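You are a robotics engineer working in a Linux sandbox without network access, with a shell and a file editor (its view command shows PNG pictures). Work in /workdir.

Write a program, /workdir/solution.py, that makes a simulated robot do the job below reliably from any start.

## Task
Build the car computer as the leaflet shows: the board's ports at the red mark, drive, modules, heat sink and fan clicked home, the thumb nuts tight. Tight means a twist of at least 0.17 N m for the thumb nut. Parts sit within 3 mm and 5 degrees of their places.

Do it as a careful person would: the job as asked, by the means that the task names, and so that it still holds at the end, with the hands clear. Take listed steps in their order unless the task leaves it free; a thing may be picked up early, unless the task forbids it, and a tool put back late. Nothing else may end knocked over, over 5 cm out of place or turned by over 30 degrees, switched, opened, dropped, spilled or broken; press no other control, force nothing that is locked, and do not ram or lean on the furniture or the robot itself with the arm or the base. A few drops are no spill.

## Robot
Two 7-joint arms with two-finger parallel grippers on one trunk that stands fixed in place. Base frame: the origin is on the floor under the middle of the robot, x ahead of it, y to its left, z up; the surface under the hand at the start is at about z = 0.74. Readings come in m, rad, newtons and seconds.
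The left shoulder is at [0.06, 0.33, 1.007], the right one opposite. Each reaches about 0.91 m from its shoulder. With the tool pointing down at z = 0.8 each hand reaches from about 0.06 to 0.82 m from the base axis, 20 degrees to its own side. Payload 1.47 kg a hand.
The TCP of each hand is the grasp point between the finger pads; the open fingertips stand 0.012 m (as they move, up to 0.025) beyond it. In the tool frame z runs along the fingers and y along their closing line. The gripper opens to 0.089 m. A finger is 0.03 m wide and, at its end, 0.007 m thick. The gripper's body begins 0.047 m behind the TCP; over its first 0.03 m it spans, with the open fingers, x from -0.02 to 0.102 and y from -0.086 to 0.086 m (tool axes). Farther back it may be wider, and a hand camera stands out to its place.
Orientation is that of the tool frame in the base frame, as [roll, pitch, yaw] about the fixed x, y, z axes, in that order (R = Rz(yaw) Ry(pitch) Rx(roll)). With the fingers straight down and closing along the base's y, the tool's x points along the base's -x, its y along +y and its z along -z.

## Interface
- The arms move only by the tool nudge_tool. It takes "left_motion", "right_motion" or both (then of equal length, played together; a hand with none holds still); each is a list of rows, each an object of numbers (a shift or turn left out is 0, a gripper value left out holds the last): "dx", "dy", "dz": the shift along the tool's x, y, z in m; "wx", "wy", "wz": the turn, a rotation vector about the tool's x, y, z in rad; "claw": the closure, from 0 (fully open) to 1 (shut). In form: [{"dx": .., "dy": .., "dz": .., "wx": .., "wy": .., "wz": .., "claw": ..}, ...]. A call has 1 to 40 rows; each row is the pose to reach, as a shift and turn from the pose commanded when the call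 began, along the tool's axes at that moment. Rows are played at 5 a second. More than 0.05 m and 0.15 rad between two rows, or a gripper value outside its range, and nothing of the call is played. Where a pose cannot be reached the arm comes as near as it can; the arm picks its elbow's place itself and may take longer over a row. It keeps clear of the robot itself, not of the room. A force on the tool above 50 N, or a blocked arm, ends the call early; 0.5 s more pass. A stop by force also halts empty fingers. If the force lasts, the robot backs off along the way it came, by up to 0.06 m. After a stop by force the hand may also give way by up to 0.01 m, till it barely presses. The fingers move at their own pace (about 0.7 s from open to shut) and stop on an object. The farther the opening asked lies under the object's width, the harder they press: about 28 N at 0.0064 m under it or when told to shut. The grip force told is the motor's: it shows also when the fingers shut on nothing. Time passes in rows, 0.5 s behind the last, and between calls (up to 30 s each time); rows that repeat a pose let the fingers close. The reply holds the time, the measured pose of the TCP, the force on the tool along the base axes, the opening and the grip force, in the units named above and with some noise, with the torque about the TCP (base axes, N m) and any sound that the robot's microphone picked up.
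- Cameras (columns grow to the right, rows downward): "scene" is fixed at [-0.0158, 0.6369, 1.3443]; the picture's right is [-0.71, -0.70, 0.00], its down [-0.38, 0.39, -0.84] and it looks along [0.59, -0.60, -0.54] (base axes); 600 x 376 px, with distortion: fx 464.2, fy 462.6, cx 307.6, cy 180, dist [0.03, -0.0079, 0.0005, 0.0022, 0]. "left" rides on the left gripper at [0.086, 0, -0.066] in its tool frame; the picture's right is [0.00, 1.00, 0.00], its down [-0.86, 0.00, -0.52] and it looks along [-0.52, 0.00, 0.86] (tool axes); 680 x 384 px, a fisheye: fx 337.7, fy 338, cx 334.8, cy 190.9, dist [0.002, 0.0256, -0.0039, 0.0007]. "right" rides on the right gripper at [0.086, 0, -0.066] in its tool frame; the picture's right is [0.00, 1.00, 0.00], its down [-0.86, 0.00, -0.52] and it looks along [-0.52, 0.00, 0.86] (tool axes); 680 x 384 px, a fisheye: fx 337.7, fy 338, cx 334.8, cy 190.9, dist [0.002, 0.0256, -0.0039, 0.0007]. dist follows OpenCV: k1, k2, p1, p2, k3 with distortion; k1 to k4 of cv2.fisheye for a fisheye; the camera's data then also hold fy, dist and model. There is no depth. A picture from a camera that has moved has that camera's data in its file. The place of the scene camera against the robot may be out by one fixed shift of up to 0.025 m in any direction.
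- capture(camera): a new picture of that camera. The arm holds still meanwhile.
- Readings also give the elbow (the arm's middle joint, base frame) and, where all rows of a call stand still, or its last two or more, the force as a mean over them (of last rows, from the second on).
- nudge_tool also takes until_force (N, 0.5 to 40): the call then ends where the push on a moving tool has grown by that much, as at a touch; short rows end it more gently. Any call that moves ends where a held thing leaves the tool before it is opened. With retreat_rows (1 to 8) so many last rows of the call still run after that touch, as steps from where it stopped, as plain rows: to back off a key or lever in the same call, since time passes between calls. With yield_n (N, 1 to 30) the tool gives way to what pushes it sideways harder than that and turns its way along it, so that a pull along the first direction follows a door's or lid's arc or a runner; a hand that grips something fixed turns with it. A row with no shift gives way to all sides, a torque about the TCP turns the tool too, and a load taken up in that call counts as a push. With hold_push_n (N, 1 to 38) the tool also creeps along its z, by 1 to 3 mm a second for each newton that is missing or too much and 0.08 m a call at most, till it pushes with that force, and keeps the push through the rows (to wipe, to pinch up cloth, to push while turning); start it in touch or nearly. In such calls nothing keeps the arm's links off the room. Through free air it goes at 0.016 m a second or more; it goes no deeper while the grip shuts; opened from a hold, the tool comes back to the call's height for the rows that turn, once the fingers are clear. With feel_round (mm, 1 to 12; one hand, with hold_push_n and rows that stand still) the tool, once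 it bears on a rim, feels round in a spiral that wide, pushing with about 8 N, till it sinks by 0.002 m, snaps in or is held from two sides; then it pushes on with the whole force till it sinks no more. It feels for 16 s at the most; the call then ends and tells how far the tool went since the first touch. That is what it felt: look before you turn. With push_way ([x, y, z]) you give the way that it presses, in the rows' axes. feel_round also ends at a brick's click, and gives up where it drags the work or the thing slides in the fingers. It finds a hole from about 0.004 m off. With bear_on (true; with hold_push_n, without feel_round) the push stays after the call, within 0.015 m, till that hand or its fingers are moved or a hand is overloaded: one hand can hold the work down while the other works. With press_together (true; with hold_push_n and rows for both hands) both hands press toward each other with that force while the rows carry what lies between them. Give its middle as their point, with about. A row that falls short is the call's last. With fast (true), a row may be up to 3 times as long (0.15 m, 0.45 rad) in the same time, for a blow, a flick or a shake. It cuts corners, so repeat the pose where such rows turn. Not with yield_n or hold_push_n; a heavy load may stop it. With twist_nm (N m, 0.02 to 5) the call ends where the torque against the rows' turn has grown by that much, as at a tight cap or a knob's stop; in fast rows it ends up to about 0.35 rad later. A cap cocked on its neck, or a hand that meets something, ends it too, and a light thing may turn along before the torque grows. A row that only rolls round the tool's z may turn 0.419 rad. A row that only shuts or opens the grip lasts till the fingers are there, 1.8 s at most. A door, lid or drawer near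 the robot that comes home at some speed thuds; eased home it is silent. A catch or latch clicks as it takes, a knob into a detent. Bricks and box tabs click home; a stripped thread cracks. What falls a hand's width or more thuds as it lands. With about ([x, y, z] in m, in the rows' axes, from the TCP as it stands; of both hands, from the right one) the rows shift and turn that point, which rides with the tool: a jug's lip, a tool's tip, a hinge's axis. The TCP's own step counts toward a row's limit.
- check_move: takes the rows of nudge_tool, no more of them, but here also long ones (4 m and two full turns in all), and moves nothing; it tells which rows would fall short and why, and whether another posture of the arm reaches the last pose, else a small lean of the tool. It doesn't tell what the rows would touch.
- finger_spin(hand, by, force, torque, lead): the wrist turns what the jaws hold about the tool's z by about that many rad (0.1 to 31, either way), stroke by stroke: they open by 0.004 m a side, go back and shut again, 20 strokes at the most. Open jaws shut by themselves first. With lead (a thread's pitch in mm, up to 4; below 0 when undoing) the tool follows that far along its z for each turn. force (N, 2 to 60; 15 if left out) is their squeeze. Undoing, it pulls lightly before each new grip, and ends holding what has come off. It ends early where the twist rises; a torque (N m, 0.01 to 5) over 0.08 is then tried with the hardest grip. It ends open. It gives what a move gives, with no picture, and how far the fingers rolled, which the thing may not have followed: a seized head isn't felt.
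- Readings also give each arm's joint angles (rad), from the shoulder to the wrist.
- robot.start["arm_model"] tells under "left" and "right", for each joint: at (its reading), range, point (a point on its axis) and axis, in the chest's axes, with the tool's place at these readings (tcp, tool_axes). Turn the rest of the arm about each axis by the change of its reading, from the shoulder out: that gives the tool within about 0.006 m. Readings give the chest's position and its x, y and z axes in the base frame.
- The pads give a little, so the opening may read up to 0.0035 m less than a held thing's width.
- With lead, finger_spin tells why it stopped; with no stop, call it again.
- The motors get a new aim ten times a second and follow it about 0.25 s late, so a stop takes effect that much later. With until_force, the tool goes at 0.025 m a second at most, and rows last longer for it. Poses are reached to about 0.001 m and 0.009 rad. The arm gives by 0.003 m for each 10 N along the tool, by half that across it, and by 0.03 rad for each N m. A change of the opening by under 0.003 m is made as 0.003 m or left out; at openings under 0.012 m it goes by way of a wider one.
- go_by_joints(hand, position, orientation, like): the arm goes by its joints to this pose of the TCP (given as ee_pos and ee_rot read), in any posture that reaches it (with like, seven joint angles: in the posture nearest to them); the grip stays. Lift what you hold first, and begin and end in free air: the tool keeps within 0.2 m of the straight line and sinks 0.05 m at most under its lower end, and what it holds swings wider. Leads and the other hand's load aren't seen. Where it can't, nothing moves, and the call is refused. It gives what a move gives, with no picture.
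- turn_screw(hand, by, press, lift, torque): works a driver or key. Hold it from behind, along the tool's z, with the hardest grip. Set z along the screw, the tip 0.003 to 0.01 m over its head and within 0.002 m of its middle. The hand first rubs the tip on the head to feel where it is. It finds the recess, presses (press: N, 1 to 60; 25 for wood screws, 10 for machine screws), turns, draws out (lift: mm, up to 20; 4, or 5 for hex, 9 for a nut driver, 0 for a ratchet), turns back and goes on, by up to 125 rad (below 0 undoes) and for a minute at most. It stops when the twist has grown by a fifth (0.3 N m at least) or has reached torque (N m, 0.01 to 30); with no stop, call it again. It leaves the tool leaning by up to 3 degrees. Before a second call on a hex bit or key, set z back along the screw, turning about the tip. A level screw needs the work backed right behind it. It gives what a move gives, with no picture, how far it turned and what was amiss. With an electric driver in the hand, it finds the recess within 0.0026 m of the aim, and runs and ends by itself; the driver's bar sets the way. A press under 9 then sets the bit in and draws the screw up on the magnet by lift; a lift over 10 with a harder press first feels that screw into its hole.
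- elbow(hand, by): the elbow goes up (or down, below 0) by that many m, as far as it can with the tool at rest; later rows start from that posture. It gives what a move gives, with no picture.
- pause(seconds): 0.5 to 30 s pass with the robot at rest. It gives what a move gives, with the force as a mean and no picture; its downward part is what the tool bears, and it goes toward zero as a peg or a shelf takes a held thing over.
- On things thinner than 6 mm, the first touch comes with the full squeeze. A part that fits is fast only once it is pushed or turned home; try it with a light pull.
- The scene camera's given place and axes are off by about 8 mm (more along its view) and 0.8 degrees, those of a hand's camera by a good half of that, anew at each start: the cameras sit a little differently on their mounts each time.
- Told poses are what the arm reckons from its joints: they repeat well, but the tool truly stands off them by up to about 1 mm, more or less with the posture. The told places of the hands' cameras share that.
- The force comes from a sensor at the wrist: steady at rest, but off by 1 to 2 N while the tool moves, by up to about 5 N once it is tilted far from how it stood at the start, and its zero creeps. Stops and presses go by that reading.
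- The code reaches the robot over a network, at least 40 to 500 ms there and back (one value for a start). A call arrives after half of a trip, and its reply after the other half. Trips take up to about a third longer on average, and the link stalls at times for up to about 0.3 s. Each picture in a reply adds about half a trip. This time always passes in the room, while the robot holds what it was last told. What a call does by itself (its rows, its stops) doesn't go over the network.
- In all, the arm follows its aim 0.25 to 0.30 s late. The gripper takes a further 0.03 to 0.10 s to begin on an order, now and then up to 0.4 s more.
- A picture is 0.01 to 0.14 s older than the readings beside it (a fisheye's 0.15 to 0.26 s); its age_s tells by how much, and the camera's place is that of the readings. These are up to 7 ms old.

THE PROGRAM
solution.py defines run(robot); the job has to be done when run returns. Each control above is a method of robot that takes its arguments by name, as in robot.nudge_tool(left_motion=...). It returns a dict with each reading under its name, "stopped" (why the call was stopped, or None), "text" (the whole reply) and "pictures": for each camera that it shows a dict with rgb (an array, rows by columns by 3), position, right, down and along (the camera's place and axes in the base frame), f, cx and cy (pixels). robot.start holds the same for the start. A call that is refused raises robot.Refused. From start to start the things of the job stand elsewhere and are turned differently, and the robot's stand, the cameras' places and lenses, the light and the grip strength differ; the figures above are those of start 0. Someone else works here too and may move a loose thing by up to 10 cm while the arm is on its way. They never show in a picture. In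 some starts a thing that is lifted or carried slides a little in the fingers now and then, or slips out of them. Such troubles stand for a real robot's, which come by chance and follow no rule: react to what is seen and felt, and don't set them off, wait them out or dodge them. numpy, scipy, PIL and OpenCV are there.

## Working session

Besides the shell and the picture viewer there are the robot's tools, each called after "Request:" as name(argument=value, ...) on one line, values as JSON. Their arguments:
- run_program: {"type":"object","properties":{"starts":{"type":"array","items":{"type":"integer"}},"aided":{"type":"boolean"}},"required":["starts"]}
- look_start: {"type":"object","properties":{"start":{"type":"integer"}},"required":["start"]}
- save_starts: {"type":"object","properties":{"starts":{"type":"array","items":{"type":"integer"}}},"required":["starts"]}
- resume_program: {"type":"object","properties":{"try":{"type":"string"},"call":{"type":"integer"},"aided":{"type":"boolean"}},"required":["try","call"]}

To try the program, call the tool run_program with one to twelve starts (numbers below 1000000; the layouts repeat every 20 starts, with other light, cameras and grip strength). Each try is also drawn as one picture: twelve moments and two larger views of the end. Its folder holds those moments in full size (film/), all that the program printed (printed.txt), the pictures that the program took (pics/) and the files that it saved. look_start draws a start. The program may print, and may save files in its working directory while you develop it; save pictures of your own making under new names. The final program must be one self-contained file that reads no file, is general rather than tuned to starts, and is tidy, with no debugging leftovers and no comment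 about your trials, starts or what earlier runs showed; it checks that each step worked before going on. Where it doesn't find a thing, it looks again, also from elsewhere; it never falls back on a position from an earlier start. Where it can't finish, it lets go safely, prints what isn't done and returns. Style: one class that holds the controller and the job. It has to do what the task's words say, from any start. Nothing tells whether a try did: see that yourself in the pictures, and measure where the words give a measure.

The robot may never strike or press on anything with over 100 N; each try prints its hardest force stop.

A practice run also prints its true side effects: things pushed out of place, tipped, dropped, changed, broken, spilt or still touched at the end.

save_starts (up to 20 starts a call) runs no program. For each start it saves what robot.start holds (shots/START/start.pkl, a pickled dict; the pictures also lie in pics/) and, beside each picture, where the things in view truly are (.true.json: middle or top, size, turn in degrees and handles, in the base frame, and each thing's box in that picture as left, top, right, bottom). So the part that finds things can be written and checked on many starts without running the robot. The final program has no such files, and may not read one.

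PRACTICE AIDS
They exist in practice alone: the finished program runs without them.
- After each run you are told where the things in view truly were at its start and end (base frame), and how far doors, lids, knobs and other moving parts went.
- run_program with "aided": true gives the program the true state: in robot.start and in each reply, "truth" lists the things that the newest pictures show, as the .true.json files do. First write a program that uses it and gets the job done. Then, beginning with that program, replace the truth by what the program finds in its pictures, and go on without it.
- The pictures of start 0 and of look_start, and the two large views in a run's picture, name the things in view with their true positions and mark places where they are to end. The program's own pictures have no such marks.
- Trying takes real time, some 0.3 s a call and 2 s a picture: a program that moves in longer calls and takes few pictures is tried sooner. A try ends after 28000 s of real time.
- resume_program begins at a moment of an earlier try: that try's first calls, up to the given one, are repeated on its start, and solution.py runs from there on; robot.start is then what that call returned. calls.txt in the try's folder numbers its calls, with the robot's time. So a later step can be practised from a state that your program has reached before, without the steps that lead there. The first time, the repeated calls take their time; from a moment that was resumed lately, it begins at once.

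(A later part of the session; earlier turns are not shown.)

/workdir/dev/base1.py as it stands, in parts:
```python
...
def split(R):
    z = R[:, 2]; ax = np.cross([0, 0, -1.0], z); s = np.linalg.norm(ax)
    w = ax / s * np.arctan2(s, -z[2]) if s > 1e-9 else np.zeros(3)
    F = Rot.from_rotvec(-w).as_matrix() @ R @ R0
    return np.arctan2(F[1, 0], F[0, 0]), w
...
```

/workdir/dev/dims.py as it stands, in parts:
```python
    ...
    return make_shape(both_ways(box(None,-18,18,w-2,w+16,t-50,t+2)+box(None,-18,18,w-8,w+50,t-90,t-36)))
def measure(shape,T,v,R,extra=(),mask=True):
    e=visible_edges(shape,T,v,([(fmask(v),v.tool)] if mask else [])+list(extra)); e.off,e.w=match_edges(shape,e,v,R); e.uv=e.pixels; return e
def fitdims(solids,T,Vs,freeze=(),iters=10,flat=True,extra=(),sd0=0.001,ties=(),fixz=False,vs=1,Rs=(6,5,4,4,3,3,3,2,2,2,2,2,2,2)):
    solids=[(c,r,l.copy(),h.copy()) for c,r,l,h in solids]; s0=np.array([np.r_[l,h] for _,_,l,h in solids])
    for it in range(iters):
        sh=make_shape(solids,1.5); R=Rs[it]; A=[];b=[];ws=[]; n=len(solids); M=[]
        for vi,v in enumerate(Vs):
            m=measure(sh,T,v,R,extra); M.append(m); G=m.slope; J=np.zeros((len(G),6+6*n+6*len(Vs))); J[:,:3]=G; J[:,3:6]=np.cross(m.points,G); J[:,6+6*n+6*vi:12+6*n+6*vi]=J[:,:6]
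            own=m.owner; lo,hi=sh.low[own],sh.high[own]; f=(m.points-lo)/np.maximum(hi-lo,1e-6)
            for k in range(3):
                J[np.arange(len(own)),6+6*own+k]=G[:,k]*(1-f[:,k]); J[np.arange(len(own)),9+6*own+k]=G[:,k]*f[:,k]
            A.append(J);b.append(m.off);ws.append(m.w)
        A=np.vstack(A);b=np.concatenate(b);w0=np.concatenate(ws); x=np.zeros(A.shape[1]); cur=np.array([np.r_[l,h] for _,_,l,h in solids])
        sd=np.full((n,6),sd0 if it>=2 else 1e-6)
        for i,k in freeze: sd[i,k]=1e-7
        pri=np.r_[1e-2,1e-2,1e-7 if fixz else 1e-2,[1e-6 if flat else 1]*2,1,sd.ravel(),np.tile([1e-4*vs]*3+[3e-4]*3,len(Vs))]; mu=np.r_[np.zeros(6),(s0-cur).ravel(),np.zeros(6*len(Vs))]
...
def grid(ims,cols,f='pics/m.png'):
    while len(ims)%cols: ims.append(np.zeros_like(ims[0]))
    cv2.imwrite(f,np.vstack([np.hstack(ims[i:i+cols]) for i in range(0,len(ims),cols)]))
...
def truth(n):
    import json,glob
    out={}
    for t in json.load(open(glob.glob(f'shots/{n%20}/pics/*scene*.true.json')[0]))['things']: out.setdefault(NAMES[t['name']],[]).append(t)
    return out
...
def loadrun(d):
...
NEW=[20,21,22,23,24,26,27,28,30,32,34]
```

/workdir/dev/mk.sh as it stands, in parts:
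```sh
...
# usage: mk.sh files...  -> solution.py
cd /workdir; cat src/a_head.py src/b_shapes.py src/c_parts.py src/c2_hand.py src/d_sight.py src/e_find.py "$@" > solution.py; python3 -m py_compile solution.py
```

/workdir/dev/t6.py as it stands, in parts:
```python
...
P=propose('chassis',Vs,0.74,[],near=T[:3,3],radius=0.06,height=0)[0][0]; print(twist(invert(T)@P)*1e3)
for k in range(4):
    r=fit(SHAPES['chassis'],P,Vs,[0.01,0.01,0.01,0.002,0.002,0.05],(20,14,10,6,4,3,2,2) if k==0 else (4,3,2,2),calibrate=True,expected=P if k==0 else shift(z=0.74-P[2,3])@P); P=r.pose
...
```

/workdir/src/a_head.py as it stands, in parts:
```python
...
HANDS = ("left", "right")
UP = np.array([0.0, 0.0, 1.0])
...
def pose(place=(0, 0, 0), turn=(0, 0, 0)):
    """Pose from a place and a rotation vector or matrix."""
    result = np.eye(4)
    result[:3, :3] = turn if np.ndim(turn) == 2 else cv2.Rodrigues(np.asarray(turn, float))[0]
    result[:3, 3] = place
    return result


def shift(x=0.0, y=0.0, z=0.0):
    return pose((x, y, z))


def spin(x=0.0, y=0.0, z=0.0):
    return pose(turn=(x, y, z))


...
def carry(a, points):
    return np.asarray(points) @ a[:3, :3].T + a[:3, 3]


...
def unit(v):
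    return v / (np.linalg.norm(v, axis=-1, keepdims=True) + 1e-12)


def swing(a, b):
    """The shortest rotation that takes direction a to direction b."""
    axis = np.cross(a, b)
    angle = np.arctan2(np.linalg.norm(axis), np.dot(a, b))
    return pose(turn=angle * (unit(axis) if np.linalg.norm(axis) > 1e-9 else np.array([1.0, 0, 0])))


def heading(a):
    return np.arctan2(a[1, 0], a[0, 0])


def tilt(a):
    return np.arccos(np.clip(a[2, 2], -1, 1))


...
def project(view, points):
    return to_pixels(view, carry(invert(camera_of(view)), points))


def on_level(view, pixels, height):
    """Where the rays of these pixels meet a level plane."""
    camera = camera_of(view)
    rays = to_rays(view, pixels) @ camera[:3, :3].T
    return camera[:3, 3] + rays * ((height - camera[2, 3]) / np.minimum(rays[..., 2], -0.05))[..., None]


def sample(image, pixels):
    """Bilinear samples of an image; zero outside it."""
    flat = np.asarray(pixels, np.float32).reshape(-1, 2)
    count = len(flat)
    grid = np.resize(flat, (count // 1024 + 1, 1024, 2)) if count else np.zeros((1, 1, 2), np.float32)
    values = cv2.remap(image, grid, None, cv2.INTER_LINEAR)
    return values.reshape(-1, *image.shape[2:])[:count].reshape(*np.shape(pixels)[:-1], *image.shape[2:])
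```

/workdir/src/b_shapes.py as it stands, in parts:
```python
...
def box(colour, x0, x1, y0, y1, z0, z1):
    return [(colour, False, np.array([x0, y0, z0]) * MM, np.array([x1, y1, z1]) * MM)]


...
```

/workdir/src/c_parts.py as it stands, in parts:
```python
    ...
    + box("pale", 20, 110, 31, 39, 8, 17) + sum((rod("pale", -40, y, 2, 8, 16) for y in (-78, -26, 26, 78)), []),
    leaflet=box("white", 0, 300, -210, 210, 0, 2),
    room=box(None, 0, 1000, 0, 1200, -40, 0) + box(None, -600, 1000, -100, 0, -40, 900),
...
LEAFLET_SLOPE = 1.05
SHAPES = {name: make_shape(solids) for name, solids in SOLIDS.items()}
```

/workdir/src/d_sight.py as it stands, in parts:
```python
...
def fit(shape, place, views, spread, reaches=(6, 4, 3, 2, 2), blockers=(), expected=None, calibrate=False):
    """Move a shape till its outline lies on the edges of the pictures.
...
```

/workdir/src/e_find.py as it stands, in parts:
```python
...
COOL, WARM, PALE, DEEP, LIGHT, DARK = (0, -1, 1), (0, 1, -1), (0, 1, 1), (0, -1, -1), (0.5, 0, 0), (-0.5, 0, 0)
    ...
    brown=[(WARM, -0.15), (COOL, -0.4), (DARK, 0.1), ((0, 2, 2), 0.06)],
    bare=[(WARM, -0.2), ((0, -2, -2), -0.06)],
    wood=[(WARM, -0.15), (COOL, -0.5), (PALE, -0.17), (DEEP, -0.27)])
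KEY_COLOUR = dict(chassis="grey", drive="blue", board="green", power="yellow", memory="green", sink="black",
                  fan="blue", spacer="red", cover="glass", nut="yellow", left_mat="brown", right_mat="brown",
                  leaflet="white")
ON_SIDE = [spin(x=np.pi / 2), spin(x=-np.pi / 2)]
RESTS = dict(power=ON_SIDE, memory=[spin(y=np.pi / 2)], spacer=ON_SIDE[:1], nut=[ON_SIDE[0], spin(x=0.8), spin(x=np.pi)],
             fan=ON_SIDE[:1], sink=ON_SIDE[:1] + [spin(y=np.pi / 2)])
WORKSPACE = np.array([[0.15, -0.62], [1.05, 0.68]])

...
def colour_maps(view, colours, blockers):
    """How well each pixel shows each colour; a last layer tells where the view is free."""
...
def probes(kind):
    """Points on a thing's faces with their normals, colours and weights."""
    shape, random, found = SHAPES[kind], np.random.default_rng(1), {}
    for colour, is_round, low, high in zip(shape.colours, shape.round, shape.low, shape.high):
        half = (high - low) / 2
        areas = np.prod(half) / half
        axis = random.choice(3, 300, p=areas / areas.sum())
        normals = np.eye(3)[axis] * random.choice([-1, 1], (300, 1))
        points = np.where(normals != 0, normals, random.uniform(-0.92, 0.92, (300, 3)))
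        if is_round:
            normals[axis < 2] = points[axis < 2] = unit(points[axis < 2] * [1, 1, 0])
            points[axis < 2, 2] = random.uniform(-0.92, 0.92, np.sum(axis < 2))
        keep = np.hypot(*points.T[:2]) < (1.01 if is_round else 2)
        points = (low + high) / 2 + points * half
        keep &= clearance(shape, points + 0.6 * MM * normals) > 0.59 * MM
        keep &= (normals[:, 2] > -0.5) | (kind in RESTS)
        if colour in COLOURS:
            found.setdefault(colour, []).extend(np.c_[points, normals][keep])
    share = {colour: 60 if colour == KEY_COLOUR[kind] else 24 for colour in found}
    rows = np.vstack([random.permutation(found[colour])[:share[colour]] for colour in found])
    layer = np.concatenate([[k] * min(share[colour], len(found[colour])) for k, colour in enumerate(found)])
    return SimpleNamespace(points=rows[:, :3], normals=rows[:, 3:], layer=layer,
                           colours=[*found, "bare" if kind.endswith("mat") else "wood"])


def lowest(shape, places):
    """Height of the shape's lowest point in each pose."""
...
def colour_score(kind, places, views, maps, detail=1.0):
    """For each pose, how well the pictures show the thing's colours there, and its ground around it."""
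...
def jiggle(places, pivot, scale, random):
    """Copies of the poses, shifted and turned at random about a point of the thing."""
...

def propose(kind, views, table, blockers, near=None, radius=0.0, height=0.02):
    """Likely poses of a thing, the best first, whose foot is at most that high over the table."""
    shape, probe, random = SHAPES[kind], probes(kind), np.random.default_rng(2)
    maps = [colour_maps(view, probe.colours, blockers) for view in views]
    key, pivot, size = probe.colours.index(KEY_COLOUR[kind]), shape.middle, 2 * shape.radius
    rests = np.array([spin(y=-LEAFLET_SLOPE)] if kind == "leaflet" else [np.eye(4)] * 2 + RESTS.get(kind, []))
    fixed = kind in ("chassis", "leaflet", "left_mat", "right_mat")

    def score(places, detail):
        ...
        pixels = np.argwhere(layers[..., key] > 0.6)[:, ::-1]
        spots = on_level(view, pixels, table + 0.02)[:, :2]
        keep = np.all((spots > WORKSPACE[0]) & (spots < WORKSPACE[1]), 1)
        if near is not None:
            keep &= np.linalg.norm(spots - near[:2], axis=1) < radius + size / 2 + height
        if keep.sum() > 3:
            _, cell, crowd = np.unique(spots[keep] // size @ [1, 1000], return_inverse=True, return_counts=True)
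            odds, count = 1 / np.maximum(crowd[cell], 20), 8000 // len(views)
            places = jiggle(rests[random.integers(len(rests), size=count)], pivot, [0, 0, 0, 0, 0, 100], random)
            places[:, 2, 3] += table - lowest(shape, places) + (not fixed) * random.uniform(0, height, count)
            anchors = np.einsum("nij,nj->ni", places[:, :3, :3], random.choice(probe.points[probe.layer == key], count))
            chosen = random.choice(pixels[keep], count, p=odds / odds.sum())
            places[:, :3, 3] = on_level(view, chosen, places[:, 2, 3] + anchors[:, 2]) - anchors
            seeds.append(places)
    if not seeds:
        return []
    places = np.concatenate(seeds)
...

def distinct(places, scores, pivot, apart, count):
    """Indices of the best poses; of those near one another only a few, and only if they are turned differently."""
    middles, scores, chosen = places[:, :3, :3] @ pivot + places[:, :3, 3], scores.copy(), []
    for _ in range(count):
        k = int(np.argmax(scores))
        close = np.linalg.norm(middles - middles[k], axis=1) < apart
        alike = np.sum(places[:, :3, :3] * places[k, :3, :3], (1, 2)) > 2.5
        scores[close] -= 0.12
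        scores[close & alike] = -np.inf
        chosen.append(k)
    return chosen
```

View /workdir/pics/m.png

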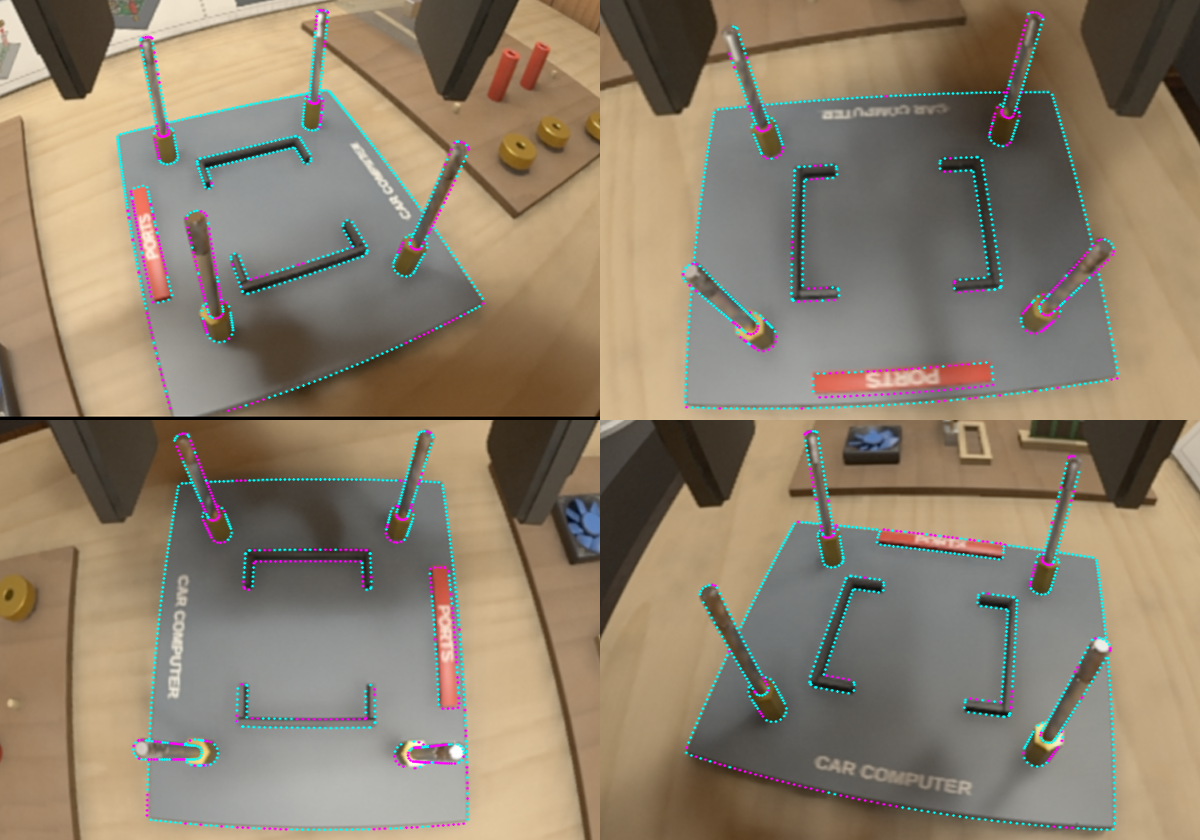

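```bash
cd /workdir
python3 - <<'EOF'
s=open('src/e_find.py').read()
a=s.index('def propose'); b=s.index('def distinct')
s=s[:a]+'''def propose(kind, views, maps, region):
    """Likely poses of a thing, the best first, with its middle and its foot between the region's two corners."""
    shape, probe, random = SHAPES[kind], probes(kind), np.random.default_rng(len(views))
    key, pivot, size = probe.colours.index(KEY_COLOUR[kind]), shape.middle, 2 * shape.radius
    rests = np.array([spin(y=-LEAFLET_SLOPE)] if kind == "leaflet" else [np.eye(4)] * 2 + RESTS.get(kind, []))
    low, high = region
    loose = kind not in FURNITURE + ("chassis",)

    def score(places, detail):
        spots = np.c_[(places[:, :3, :3] @ pivot + places[:, :3, 3])[:, :2], lowest(shape, places)]
        outside = np.abs(np.clip(spots, low - 0.002, high + 0.002) - spots).sum(1)
        askew = (kind in FURNITURE) * (np.abs(places[:, 1, 1] - 1) > 0.15)
        return colour_score(kind, places, views, maps, detail) - 20 * outside - askew

    seeds = []
    for view, layers in zip(views, maps):
        pixels = np.argwhere(layers[..., key] > 0.6)[:, ::-1]
        spots = on_level(view, pixels, (low[2] + high[2]) / 2)[:, :2]
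        border = size / 2 + high[2] - low[2]
        keep = np.all((spots > low[:2] - border) & (spots < high[:2] + border), 1)
        if keep.sum() > 3:
            _, cell, crowd = np.unique(spots[keep] // size @ [1, 1000], return_inverse=True, return_counts=True)
            odds, count = 1 / np.maximum(crowd[cell], 20), 6000 // len(views)
            turn = 0.2 if kind in FURNITURE else 100
            places = jiggle(rests[random.integers(len(rests), size=count)], pivot, [0, 0, 0, 0, 0, turn], random)
            places[:, 2, 3] += random.uniform(low[2], high[2], count) - lowest(shape, places)
            anchors = np.einsum("nij,nj->ni", places[:, :3, :3], random.choice(probe.points[probe.layer == key], count))
            chosen = random.choice(pixels[keep], count, p=odds / odds.sum())
            places[:, :3, 3] = on_level(view, chosen, places[:, 2, 3] + anchors[:, 2]) - anchors
            seeds.append(places)
    if not seeds:
        return []
    places = np.concatenate(seeds)
    scores = score(places, 0.3)
    scale = np.array([0.1 * size, 0.1 * size, 0.004 * loose, 0.12 * loose, 0.12 * loose, 0.25])
    for shrink, count in zip((1, 0.7, 0.5, 0.4, 0.3, 0.2, 0.15, 0.1), (24, 24, 16, 16, 12, 12, 12, 12)):
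        best = places[distinct(places, scores, pivot, 0.3 * size, count)]
        brood = jiggle(np.repeat(best, 50, axis=0), pivot, scale * shrink, random)
        places = np.concatenate([brood] + [best @ spin(z=k * np.pi / 2) for k in range(1 if kind in FURNITURE else 4)])
        scores = score(places, 1.3 - shrink)
    best = distinct(places, scores, pivot, 0.3 * size, 8)
    return [places[k] for k in best if scores[k] > max(0.15, 0.6 * scores.max())]


'''+s[b:]+'''

def at_rest(kind, place):
    """The nearest pose in which a thing lies on the table, a mat or its rails, as it does when left alone."""
    rests = [spin(y=-LEAFLET_SLOPE)] if kind == "leaflet" else [np.eye(4), *RESTS.get(kind, [])]
    ups, up = [rest[2, :3] for rest in rests], place[2, :3]
    if kind in ROUND:
        ups = [np.r_[unit(up[:2]) * np.hypot(*other[:2]), other[2]] for other in ups]
    middle = carry(place, SHAPES[kind].middle)
    place = shift(*middle) @ swing(place[:3, :3] @ max(ups, key=up.dot), UP) @ shift(*-middle) @ place
    foot = lowest(SHAPES[kind], place) - TABLE
    supports = (0.0,) if kind in FURNITURE + ("chassis",) else (0.0, 0.008) if kind in RESTS else (0.0, 0.008, 0.017)
    return shift(z=min(supports, key=lambda height: abs(height - foot)) - foot) @ place


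def measure(kind, place, views, blockers, reaches=(6, 4, 3, 2, 2)):
    """Fit a thing that lies about; it is taken to be at rest on a level, unless the pictures say otherwise."""
    def resting(start):
        start = at_rest(kind, start)
        axes = start[2, :3] ** 2
        spread = np.r_[0.0006 * axes + 0.01 * (1 - axes), 0.2 * axes + 0.004 * (1 - axes)]
        return fit(SHAPES[kind], start, views, spread, reaches, blockers)

    if kind in FURNITURE + ("chassis",):
        return resting(place)
    free = fit(SHAPES[kind], place, views, [0.01, 0.01, 0.01, 0.2, 0.2, 0.2], reaches, blockers)
    level = max(resting(free.pose), resting(place), key=lambda result: result.match)
    return level if level.match > 0.93 * free.match else free


def detect(kind, views, region, blockers):
    """The ways in which the views may show a thing of this kind, the best first."""
    maps = [colour_maps(view, probes(kind).colours, blockers) for view in views]

    def judge(place):
        result = measure(kind, place, views, blockers, (8, 6, 4, 3, 2, 2))
        result.colour = colour_score(kind, result.pose[None], views, maps)[0]
        result.score = result.match * np.sqrt(max(result.colour, 0))
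        return result

    return sorted(map(judge, propose(kind, views, maps, region)), key=lambda result: -result.score)
'''
s=s.replace('WORKSPACE = np.array([[0.15, -0.62], [1.05, 0.68]])','''ROUND = ("spacer", "nut")
FURNITURE = ("left_mat", "right_mat", "leaflet")
TABLE = 0.74''')
open('src/e_find.py','w').write(s)
EOF
cat > dev/t7.py <<'EOF'
exec(open('dev/dims.py').read())
CAL=pickle.load(open('dev/cal.pkl','rb'))
def prep(n):
    V,eyes=loadrun(f'runs/010_start{n}'); C=CAL[n,'right'][1]; C=shift(z=TABLE-C[2,3])@C
    for h in HANDS: eyes[h].mount=CAL[n,h][0]
    for v in V: v.tool=shift(*(C-CAL[n,v.hand][1])[:3,3])@v.tool
    return V,C
SYM=dict(board=360,drive=360,fan=90,sink=180,power=180,memory=180,cover=180)
def err(kind,P,TT):
    c=carry(P,SHAPES[kind].middle)
    if kind not in TT: return '%s yaw %.1f'%((P[:3,3]*1e3).round(),np.degrees(heading(P)))
    t=min(TT[kind],key=lambda t:np.linalg.norm(t['centre']-c)); s=SYM.get(kind)
    return '%s y%s t%.0f/%d'%(((c-t['centre'])*1e3).round().astype(int),'' if not s else '%.0f'%((np.degrees(heading(P))-t['yaw']+s/2)%s-s/2),np.degrees(tilt(P)),t.get('tilt',0))
if __name__=='__main__':
  for n in map(int,sys.argv[1].split(',')):
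    V,C=prep(n); TT=truth(n); B=[(SHAPES['chassis'],C)]; print('==',n)
    for kind in sys.argv[2].split(','):
        h='right' if kind in('cover','spacer','nut','right_mat') else 'left'
        Vs=[v for v in V if v.tag=='survey' and (v.hand==h or kind=='leaflet')]; t=time.time()
        x=C[0,3]; reg=np.array([[x-0.2,C[1,3]-0.45*(h=='right')-0.2*(kind=='leaflet'),TABLE],[x+0.3,C[1,3]+0.45*(h=='left'),TABLE+(0 if kind in FURNITURE else 0.017)]])
        if kind=='leaflet': reg[:,2]+=0.006; reg[1,0]+=0.1
        R=detect(kind,Vs,reg,B)
        print(kind,'%.0fs'%(time.time()-t),' | '.join('%.2f(%.2f) %s'%(r.score,r.match,err(kind,r.pose,TT)) for r in R[:int(sys.argv[3])]))
        if R and 'mat' not in kind: B+= [(SHAPES[kind],r.pose) for r in R[:8 if kind in ROUND else 1]]
EOF
python3 dev/t7.py 20,21,22,23,24,26 leaflet,left_mat,right_mat 2 > /tmp/a & python3 dev/t7.py 27,28,30,32,34 leaflet,left_mat,right_mat 2 > /tmp/b; wait; cat /tmp/a /tmp/b
```

```text
== 20
== 27Traceback (most recent call last):
  File "/workdir/dev/t7.py", line 22, in <module>
    R=detect(kind,Vs,reg,B)
  File "<string>", line 718, in detect
  File "<string>", line 713, in judge
  File "<string>", line 18, in measure
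  File "<string>", line 15, in fmask
AttributeError: 'list' object has no attribute 'opening'
Traceback (most recent call last):
  File "/workdir/dev/t7.py", line 22, in <module>
    R=detect(kind,Vs,reg,B)
  File "<string>", line 718, in detect
  File "<string>", line 713, in judge
  File "<string>", line 18, in measure
  File "<string>", line 15, in fmask
AttributeError: 'list' object has no attribute 'opening'
```

```bash
cd /workdir && sed -i 's/def measure(shape/def edges_of(shape/; s/m=measure(sh,/m=edges_of(sh,/' dev/dims.py && export OMP_NUM_THREADS=1 && (python3 dev/t7.py 20,21,22,23,24,26 leaflet,left_mat,right_mat 2 > /tmp/a & python3 dev/t7.py 27,28,30,32,34 leaflet,left_mat,right_mat 2 > /tmp/b; wait; cat /tmp/a /tmp/b)
```

```text
== 20
leaflet 1s 0.89(0.99) [758.  55. 747.] yaw 2.1 | 0.45(0.58) [752. 191. 751.] yaw 2.8
left_mat 2s 0.16(0.26) [601. 124. 741.] yaw -7.8 | 0.07(0.10) [467. 432. 741.] yaw -21.0
right_mat 1s 0.10(0.13) [ 561. -179.  741.] yaw 6.0 | 0.04(0.06) [ 533. -298.  740.] yaw -17.8
== 21
leaflet 1s 0.85(0.99) [754.  22. 749.] yaw -0.3 | 0.07(0.08) [ 741. -150.  734.] yaw -11.2
left_mat 2s 0.22(0.31) [650. 291. 740.] yaw -7.5 | 0.10(0.16) [554.  80. 738.] yaw -4.2
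right_mat 2s 0.57(0.72) [ 570. -225.  741.] yaw 0.2 | 0.13(0.19) [568. -81. 740.] yaw 1.1
== 22
leaflet 2s 0.45(0.59) [ 670. -135.  745.] yaw 6.5 | 0.44(0.51) [655.  33. 746.] yaw 5.7
left_mat 2s 0.06(0.08) [548. 337. 740.] yaw 21.6 | 0.06(0.08) [427. 325. 740.] yaw -8.6
right_mat 1s 0.58(0.70) [ 470. -175.  740.] yaw 0.2 | 0.15(0.21) [ 471. -278.  740.] yaw 0.1
== 23
leaflet 1s 0.74(0.83) [807.  68. 741.] yaw 0.1 | 0.43(0.53) [ 807. -116.  746.] yaw 0.7
left_mat 1s 0.19(0.28) [678. 350. 740.] yaw 5.8 | 0.06(0.09) [760. 200. 739.] yaw 5.7
right_mat 1s 0.62(0.77) [ 621. -182.  740.] yaw 0.1 | 0.06(0.07) [ 611. -288.  741.] yaw -6.9
== 24
leaflet 1s 0.86(0.99) [813.  62. 747.] yaw -2.9 | 0.09(0.12) [860. 300. 740.] yaw -17.0
left_mat 1s 0.20(0.25) [546. 284. 740.] yaw 0.1 | 0.06(0.09) [667. 270. 741.] yaw -9.5
right_mat 1s 0.61(0.72) [ 619. -225.  740.] yaw 0.3 | 0.05(0.06) [ 583. -313.  740.] yaw 5.0
== 26
leaflet 1s 0.76(0.88) [858.  69. 746.] yaw -3.3 | 0.40(0.50) [ 847. -107.  746.] yaw -3.6
left_mat 2s 0.08(0.11) [640. 390. 738.] yaw -31.0 | 0.06(0.10) [519. 310. 739.] yaw 16.4
right_mat 1s 0.60(0.75) [ 670. -175.  740.] yaw 0.1 | 0.04(0.06) [607. -41. 740.] yaw 9.8
== 27
leaflet 2s 0.75(0.85) [707.  46. 743.] yaw -3.3 | 0.36(0.51) [719. 221. 743.] yaw 1.7
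left_mat 2s 0.28(0.38) [514. 333. 740.] yaw 0.6 | 0.08(0.11) [618. 338. 740.] yaw 27.7
right_mat 2s 0.61(0.76) [ 521. -171.  741.] yaw 6.6 | 0.18(0.28) [ 637. -159.  741.] yaw 6.5
== 28
leaflet 2s 0.90(0.99) [765.  67. 748.] yaw 0.2 | 0.38(0.48) [ 765. -110.  745.] yaw -0.0
left_mat 2s 0.10(0.17) [709. 120. 738.] yaw 1.9 | 0.05(0.07) [564. 323. 741.] yaw -18.8
right_mat 2s 0.19(0.27) [ 571. -276.  741.] yaw 0.9 | 0.16(0.24) [ 657. -175.  741.] yaw 0.3
== 30
leaflet 2s 0.73(0.84) [716.  72. 742.] yaw 0.0 | 0.32(0.44) [ 709. -109.  749.] yaw -6.1
left_mat 1s 0.18(0.27) [601. 351. 740.] yaw 0.4 | 0.08(0.12) [492. 126. 740.] yaw 0.4
right_mat 1s 0.61(0.74) [ 523. -171.  740.] yaw 2.4 | 0.14(0.21) [ 416. -175.  741.] yaw 2.4
== 32
leaflet 1s 0.86(0.99) [657.  21. 747.] yaw 2.1 | 0.37(0.48) [ 664. -172.  746.] yaw -0.7
left_mat 1s 0.10(0.15) [563. 292. 740.] yaw 25.7 | 0.07(0.10) [627. 193. 740.] yaw 27.4
right_mat 1s 0.28(0.36) [ 452. -215.  741.] yaw -1.8 | 0.21(0.31) [ 568. -219.  741.] yaw -1.9
== 34
leaflet 1s 0.85(0.97) [818.   6. 747.] yaw 7.2 | 0.44(0.56) [ 841. -168.  745.] yaw 7.0
left_mat 2s 0.09(0.14) [595. 131. 740.] yaw 1.4 | 0.08(0.13) [472. 184. 740.] yaw 0.6
right_mat 1s 0.58(0.71) [ 620. -225.  741.] yaw 0.2 | 0.06(0.08) [ 604. -335.  740.] yaw -11.2
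```

```bash
cd /workdir && cat > dev/t8.py <<'EOF'
exec(open('dev/t7.py').read().split("if __name__")[0])
ims=[]
for n in (22,26,28):
    V,C=prep(n); Vs=[v for v in V if v.tag=='survey' and v.hand=='left']; m=truth(n)['memory'][0]
    T=P0(*m['centre'][:2],0.74,m['yaw']+90)@shift(-0.075,0.075)
    maps=[colour_maps(v,probes('left_mat').colours,[(SHAPES['chassis'],C)]) for v in Vs]
    x=C[0,3]; reg=np.array([[x-0.2,C[1,3],TABLE],[x+0.3,C[1,3]+0.45,TABLE]])
    P=propose('left_mat',Vs,maps,reg); print(colour_score('left_mat',np.array([T]+P),Vs,maps),[tuple((p[:2,3]-T[:2,3]).round(3)) for p in P[:3]],measure('left_mat',T,Vs,[]).match)
    ims+=[cv2.resize((m[::-1,::-1]*255).astype(np.uint8),None,fx=0.6,fy=0.6) for m in maps]
grid(ims,3)
EOF
python3 dev/t8.py
```

```text
[0.53 0.61 0.53 0.51 0.47 0.47 0.4  0.37 0.37] [(np.float64(-0.06), np.float64(-0.012)), (np.float64(-0.037), np.float64(-0.128)), (np.float64(0.066), np.float64(0.0))] 0.6610565709166241
[0.53 0.6  0.51 0.47 0.46 0.43 0.41 0.37 0.37] [(np.float64(-0.042), np.float64(-0.082)), (np.float64(-0.034), np.float64(0.039)), (np.float64(-0.154), np.float64(-0.104))] 0.6655697341606552
[0.55 0.6  0.54 0.5  0.5  0.43 0.36] [(np.float64(-0.002), np.float64(-0.012)), (np.float64(-0.071), np.float64(-0.101)), (np.float64(-0.114), np.float64(0.007))] 0.6313746036671892
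```

View /workdir/pics/m.png

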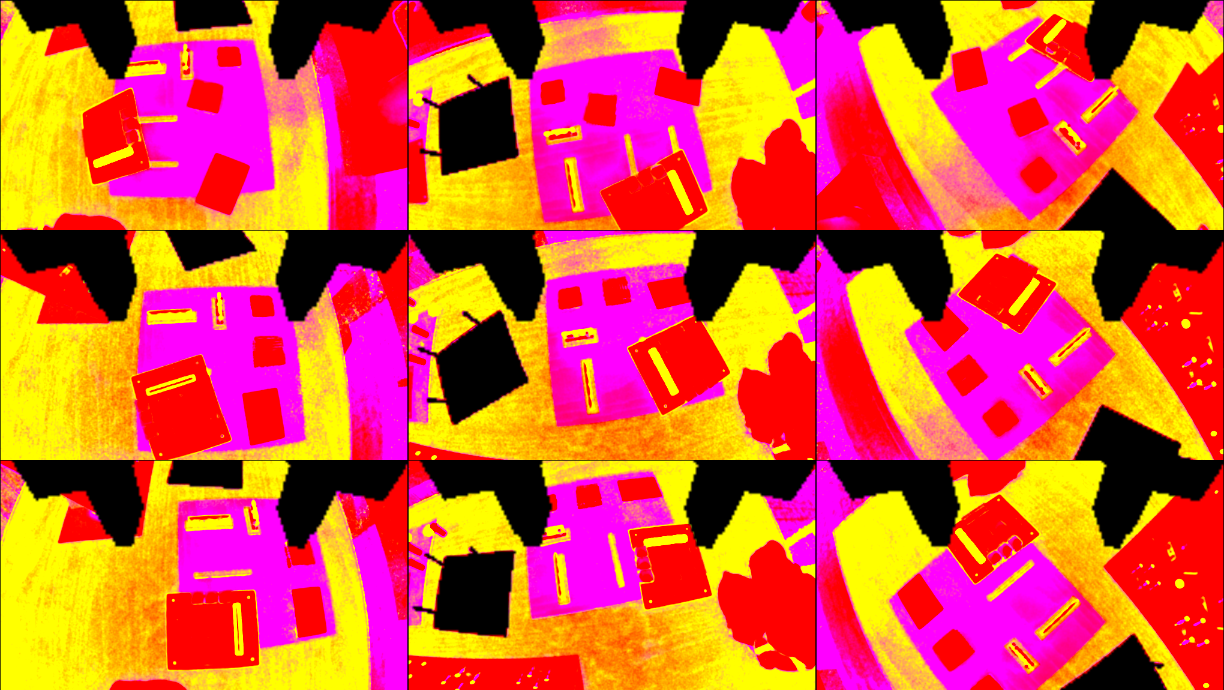

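```bash
cd /workdir && python3 - <<'EOF'
s=open('src/e_find.py').read()
s=s.replace('''    rests = np.array([spin(y=-LEAFLET_SLOPE)] if kind == "leaflet" else [np.eye(4)] * 2 + RESTS.get(kind, []))
    low, high = region
    loose = kind not in FURNITURE + ("chassis",)
''','''    rests, (low, high), loose = np.array([np.eye(4)] * 2 + RESTS.get(kind, [])), region, kind != "chassis"
''').replace('''        askew = (kind in FURNITURE) * (np.abs(places[:, 1, 1] - 1) > 0.15)
''','').replace(" - 20 * outside - askew"," - 20 * outside").replace('''            turn = 0.2 if kind in FURNITURE else 100
''','').replace("[0, 0, 0, 0, 0, turn]","[0, 0, 0, 0, 0, 100]").replace("range(1 if kind in FURNITURE else 4)","range(4)")
s=s.replace('''layer=layer,
                           colours=[*found, "bare" if kind.endswith("mat") else "wood"])''','''layer=layer, colours=[*found, "wood"])''')
s=s.replace('''fan="blue", spacer="red", cover="glass", nut="yellow", left_mat="brown", right_mat="brown",
                  leaflet="white")''','''fan="blue", spacer="red", cover="glass", nut="yellow")''')
s=s.replace('''FURNITURE = ("left_mat", "right_mat", "leaflet")
''','''FIXED = ("chassis", "left_mat", "right_mat", "leaflet")
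''').replace('FURNITURE + ("chassis",)','FIXED')
s=s.replace("bare=[(WARM, -0.2), ((0, -2, -2), -0.06)]","bare=[(WARM, -0.15), ((0, -2, -2), -0.06), (LIGHT, -0.35)]")
s+='''

def from_above(views, colours, points):
    """How well the views show each of the colours at a grid of points; zero where none of them sees it."""
    seen = sum(sample(colour_maps(view, colours, []), project(view, points)) for view in views)
    return np.moveaxis(seen[..., :-1] / (seen[..., -1:] + 0.1), -1, 0)


def level_grid(middle, reach, height):
    steps = np.arange(-reach, reach + CELL / 2, CELL)
    return np.dstack(np.broadcast_arrays(middle[0] + steps[:, None], middle[1] + steps, height))


def find_patch(views, colour, size, middle):
    """The pose of a rectangle of this colour and size on the bare table, near the middle and facing the robot."""
    points = level_grid(middle, 0.4, TABLE + 0.007)
    inside, outside = from_above(views, [colour, "bare"], points)
    cells = np.rint(np.array(size[::-1]) / CELL / 2).astype(int) * 2 + 1
    found, count = [], len(points)
    for yaw in np.arange(-24, 25, 1.5):
        turn = cv2.getRotationMatrix2D((count // 2, count // 2), -yaw, 1)
        turned = cv2.warpAffine(inside - outside, turn, (count, count))
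        small, large = (cv2.boxFilter(turned, -1, (cells + more).tolist(), normalize=False) for more in (0, 12))
        near = (2 * small - large)[count // 4:-count // 4, count // 4:-count // 4]
        row, column = np.array(np.unravel_index(near.argmax(), near.shape)) + count // 4 - count // 2
        found.append((near.max(), shift(*middle[:2], TABLE) @ spin(z=np.radians(yaw)) @ shift(row * CELL, column * CELL)))
    return max(found, key=lambda entry: entry[0])[1]


def find_corner(views, middle):
    """The table's near right corner, where its bare wood ends at the floor and at the wall."""
    points = level_grid(middle, 0.7, TABLE)
    bare, = from_above(views, ["bare"], points)
    corner = []
    for axis, first, last, breadth in ((0, -0.4, -0.12, 0.35), (1, -0.68, -0.42, 0.15)):
        along, across = np.moveaxis(points[..., axis] - middle[axis], axis, 0)[:, 0], np.abs(points[..., 1 - axis] - middle[1 - axis])
        profile = np.mean(bare, axis=1 - axis, where=across < breadth)
        rise = np.convolve(profile, [1] * 4 + [0] + [-1] * 4, "same") * (along > first) * (along < last)
        corner.append(middle[axis] + along[rise.argmax()])
    return corner
'''
s=s.replace('TABLE = 0.74','TABLE = 0.74\nCELL = 0.004')
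open('src/e_find.py','w').write(s)
s=open('src/c_parts.py').read()
s=s.replace('leaflet=box("white", 0, 300, -210, 210, 0, 2),','leaflet=box("white", 7, 307, -210, 210, 0, 2) + box(None, 0, 7, -210, 210, 0, 2),')
open('src/c_parts.py','w').write(s)
EOF
cat > dev/t8.py <<'EOF'
exec(open('dev/t7.py').read().split("if __name__")[0])
for n in NEW:
    V,C=prep(n); Vs=[v for v in V if v.tag=='survey']; c=C[:3,3]; t=time.time(); out=[]
    for kind,side,h in (('left_mat',1,'left'),('right_mat',-1,'right')):
        P=find_patch([v for v in Vs if v.hand==h],'brown',2*SHAPES[kind].half[:2],c+[0,0.26*side,0]); r=measure(kind,P,[v for v in Vs if v.hand==h],[],(8,6,4,3,2,2))
        out.append('%s %.2f d%.0f'%(err(kind,r.pose,{}),r.match,1e3*np.linalg.norm((r.pose-P)[:3,3])))
    P=find_patch(V,'white',(0.03,0.43),c+[0.18,0,0])@shift(-0.019)@spin(y=-LEAFLET_SLOPE); r=measure('leaflet',P,Vs,[],(14,8,6,4,3,2,2))
    out.append('%s %.2f d%.0f'%(err('leaflet',r.pose,{}),r.match,1e3*np.linalg.norm((r.pose-P)[:3,3])))
    print(n,*out,np.array(find_corner(Vs,c))*1e3,'%.1fs'%(time.time()-t),sep=' | ')
EOF
python3 dev/t8.py
```

```text
20 | [569. 346. 740.] yaw -2.0 0.66 d1 | [ 570. -176.  741.] yaw 0.1 0.69 d2 | [754.  55. 740.] yaw 2.2 0.97 d2 | [ 344.44 -500.88] | 0.9s
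21 | [577. 301. 740.] yaw -7.5 0.66 d1 | [ 570. -225.  741.] yaw 0.2 0.72 d1 | [749.  22. 741.] yaw -0.2 0.97 d2 | [ 345.96 -549.38] | 0.8s
22 | [485. 338. 740.] yaw 3.0 0.66 d2 | [ 470. -175.  740.] yaw 0.2 0.70 d2 | [657. -27. 739.] yaw 5.2 0.95 d2 | [ 242.7  -500.95] | 0.8s
23 | [628. 345. 740.] yaw 5.8 0.70 d3 | [ 621. -182.  740.] yaw 0.1 0.77 d1 | [799.  61. 740.] yaw 0.8 0.97 d1 | [ 394.23 -498.61] | 0.8s
24 | [620. 285. 741.] yaw 0.2 0.65 d3 | [ 619. -225.  740.] yaw 0.3 0.72 d2 | [807.  64. 741.] yaw -2.6 0.96 d4 | [ 393.5  -550.05] | 0.8s
26 | [676. 351. 740.] yaw 1.2 0.66 d2 | [ 670. -175.  740.] yaw 0.1 0.75 d2 | [853.  68. 741.] yaw -3.0 0.97 d2 | [ 445.02 -498.1 ] | 0.8s
27 | [533. 334. 741.] yaw 0.6 0.67 d1 | [ 521. -171.  741.] yaw 6.6 0.76 d2 | [699.  46. 741.] yaw -3.5 0.96 d3 | [ 293.5  -498.83] | 0.8s
28 | [565. 334. 740.] yaw 3.2 0.63 d2 | [ 570. -175.  741.] yaw 0.2 0.75 d1 | [759.  67. 740.] yaw 0.3 0.97 d1 | [ 345.99 -498.42] | 0.9s
30 | [525. 350. 740.] yaw 0.4 0.62 d2 | [ 523. -171.  740.] yaw 2.4 0.74 d1 | [708.  72. 740.] yaw -0.3 0.96 d4 | [ 294.07 -499.71] | 0.8s
32 | [472. 286. 740.] yaw 0.2 0.65 d1 | [ 485. -216.  741.] yaw -1.8 0.72 d1 | [653.  21. 740.] yaw 2.2 0.97 d1 | [ 248.57 -552.98] | 0.8s
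34 | [620. 285. 740.] yaw 0.2 0.68 d2 | [ 620. -225.  741.] yaw 0.2 0.70 d1 | [813.   6. 741.] yaw 7.6 0.87 d2 | [ 396.19 -549.05] | 0.9s
```

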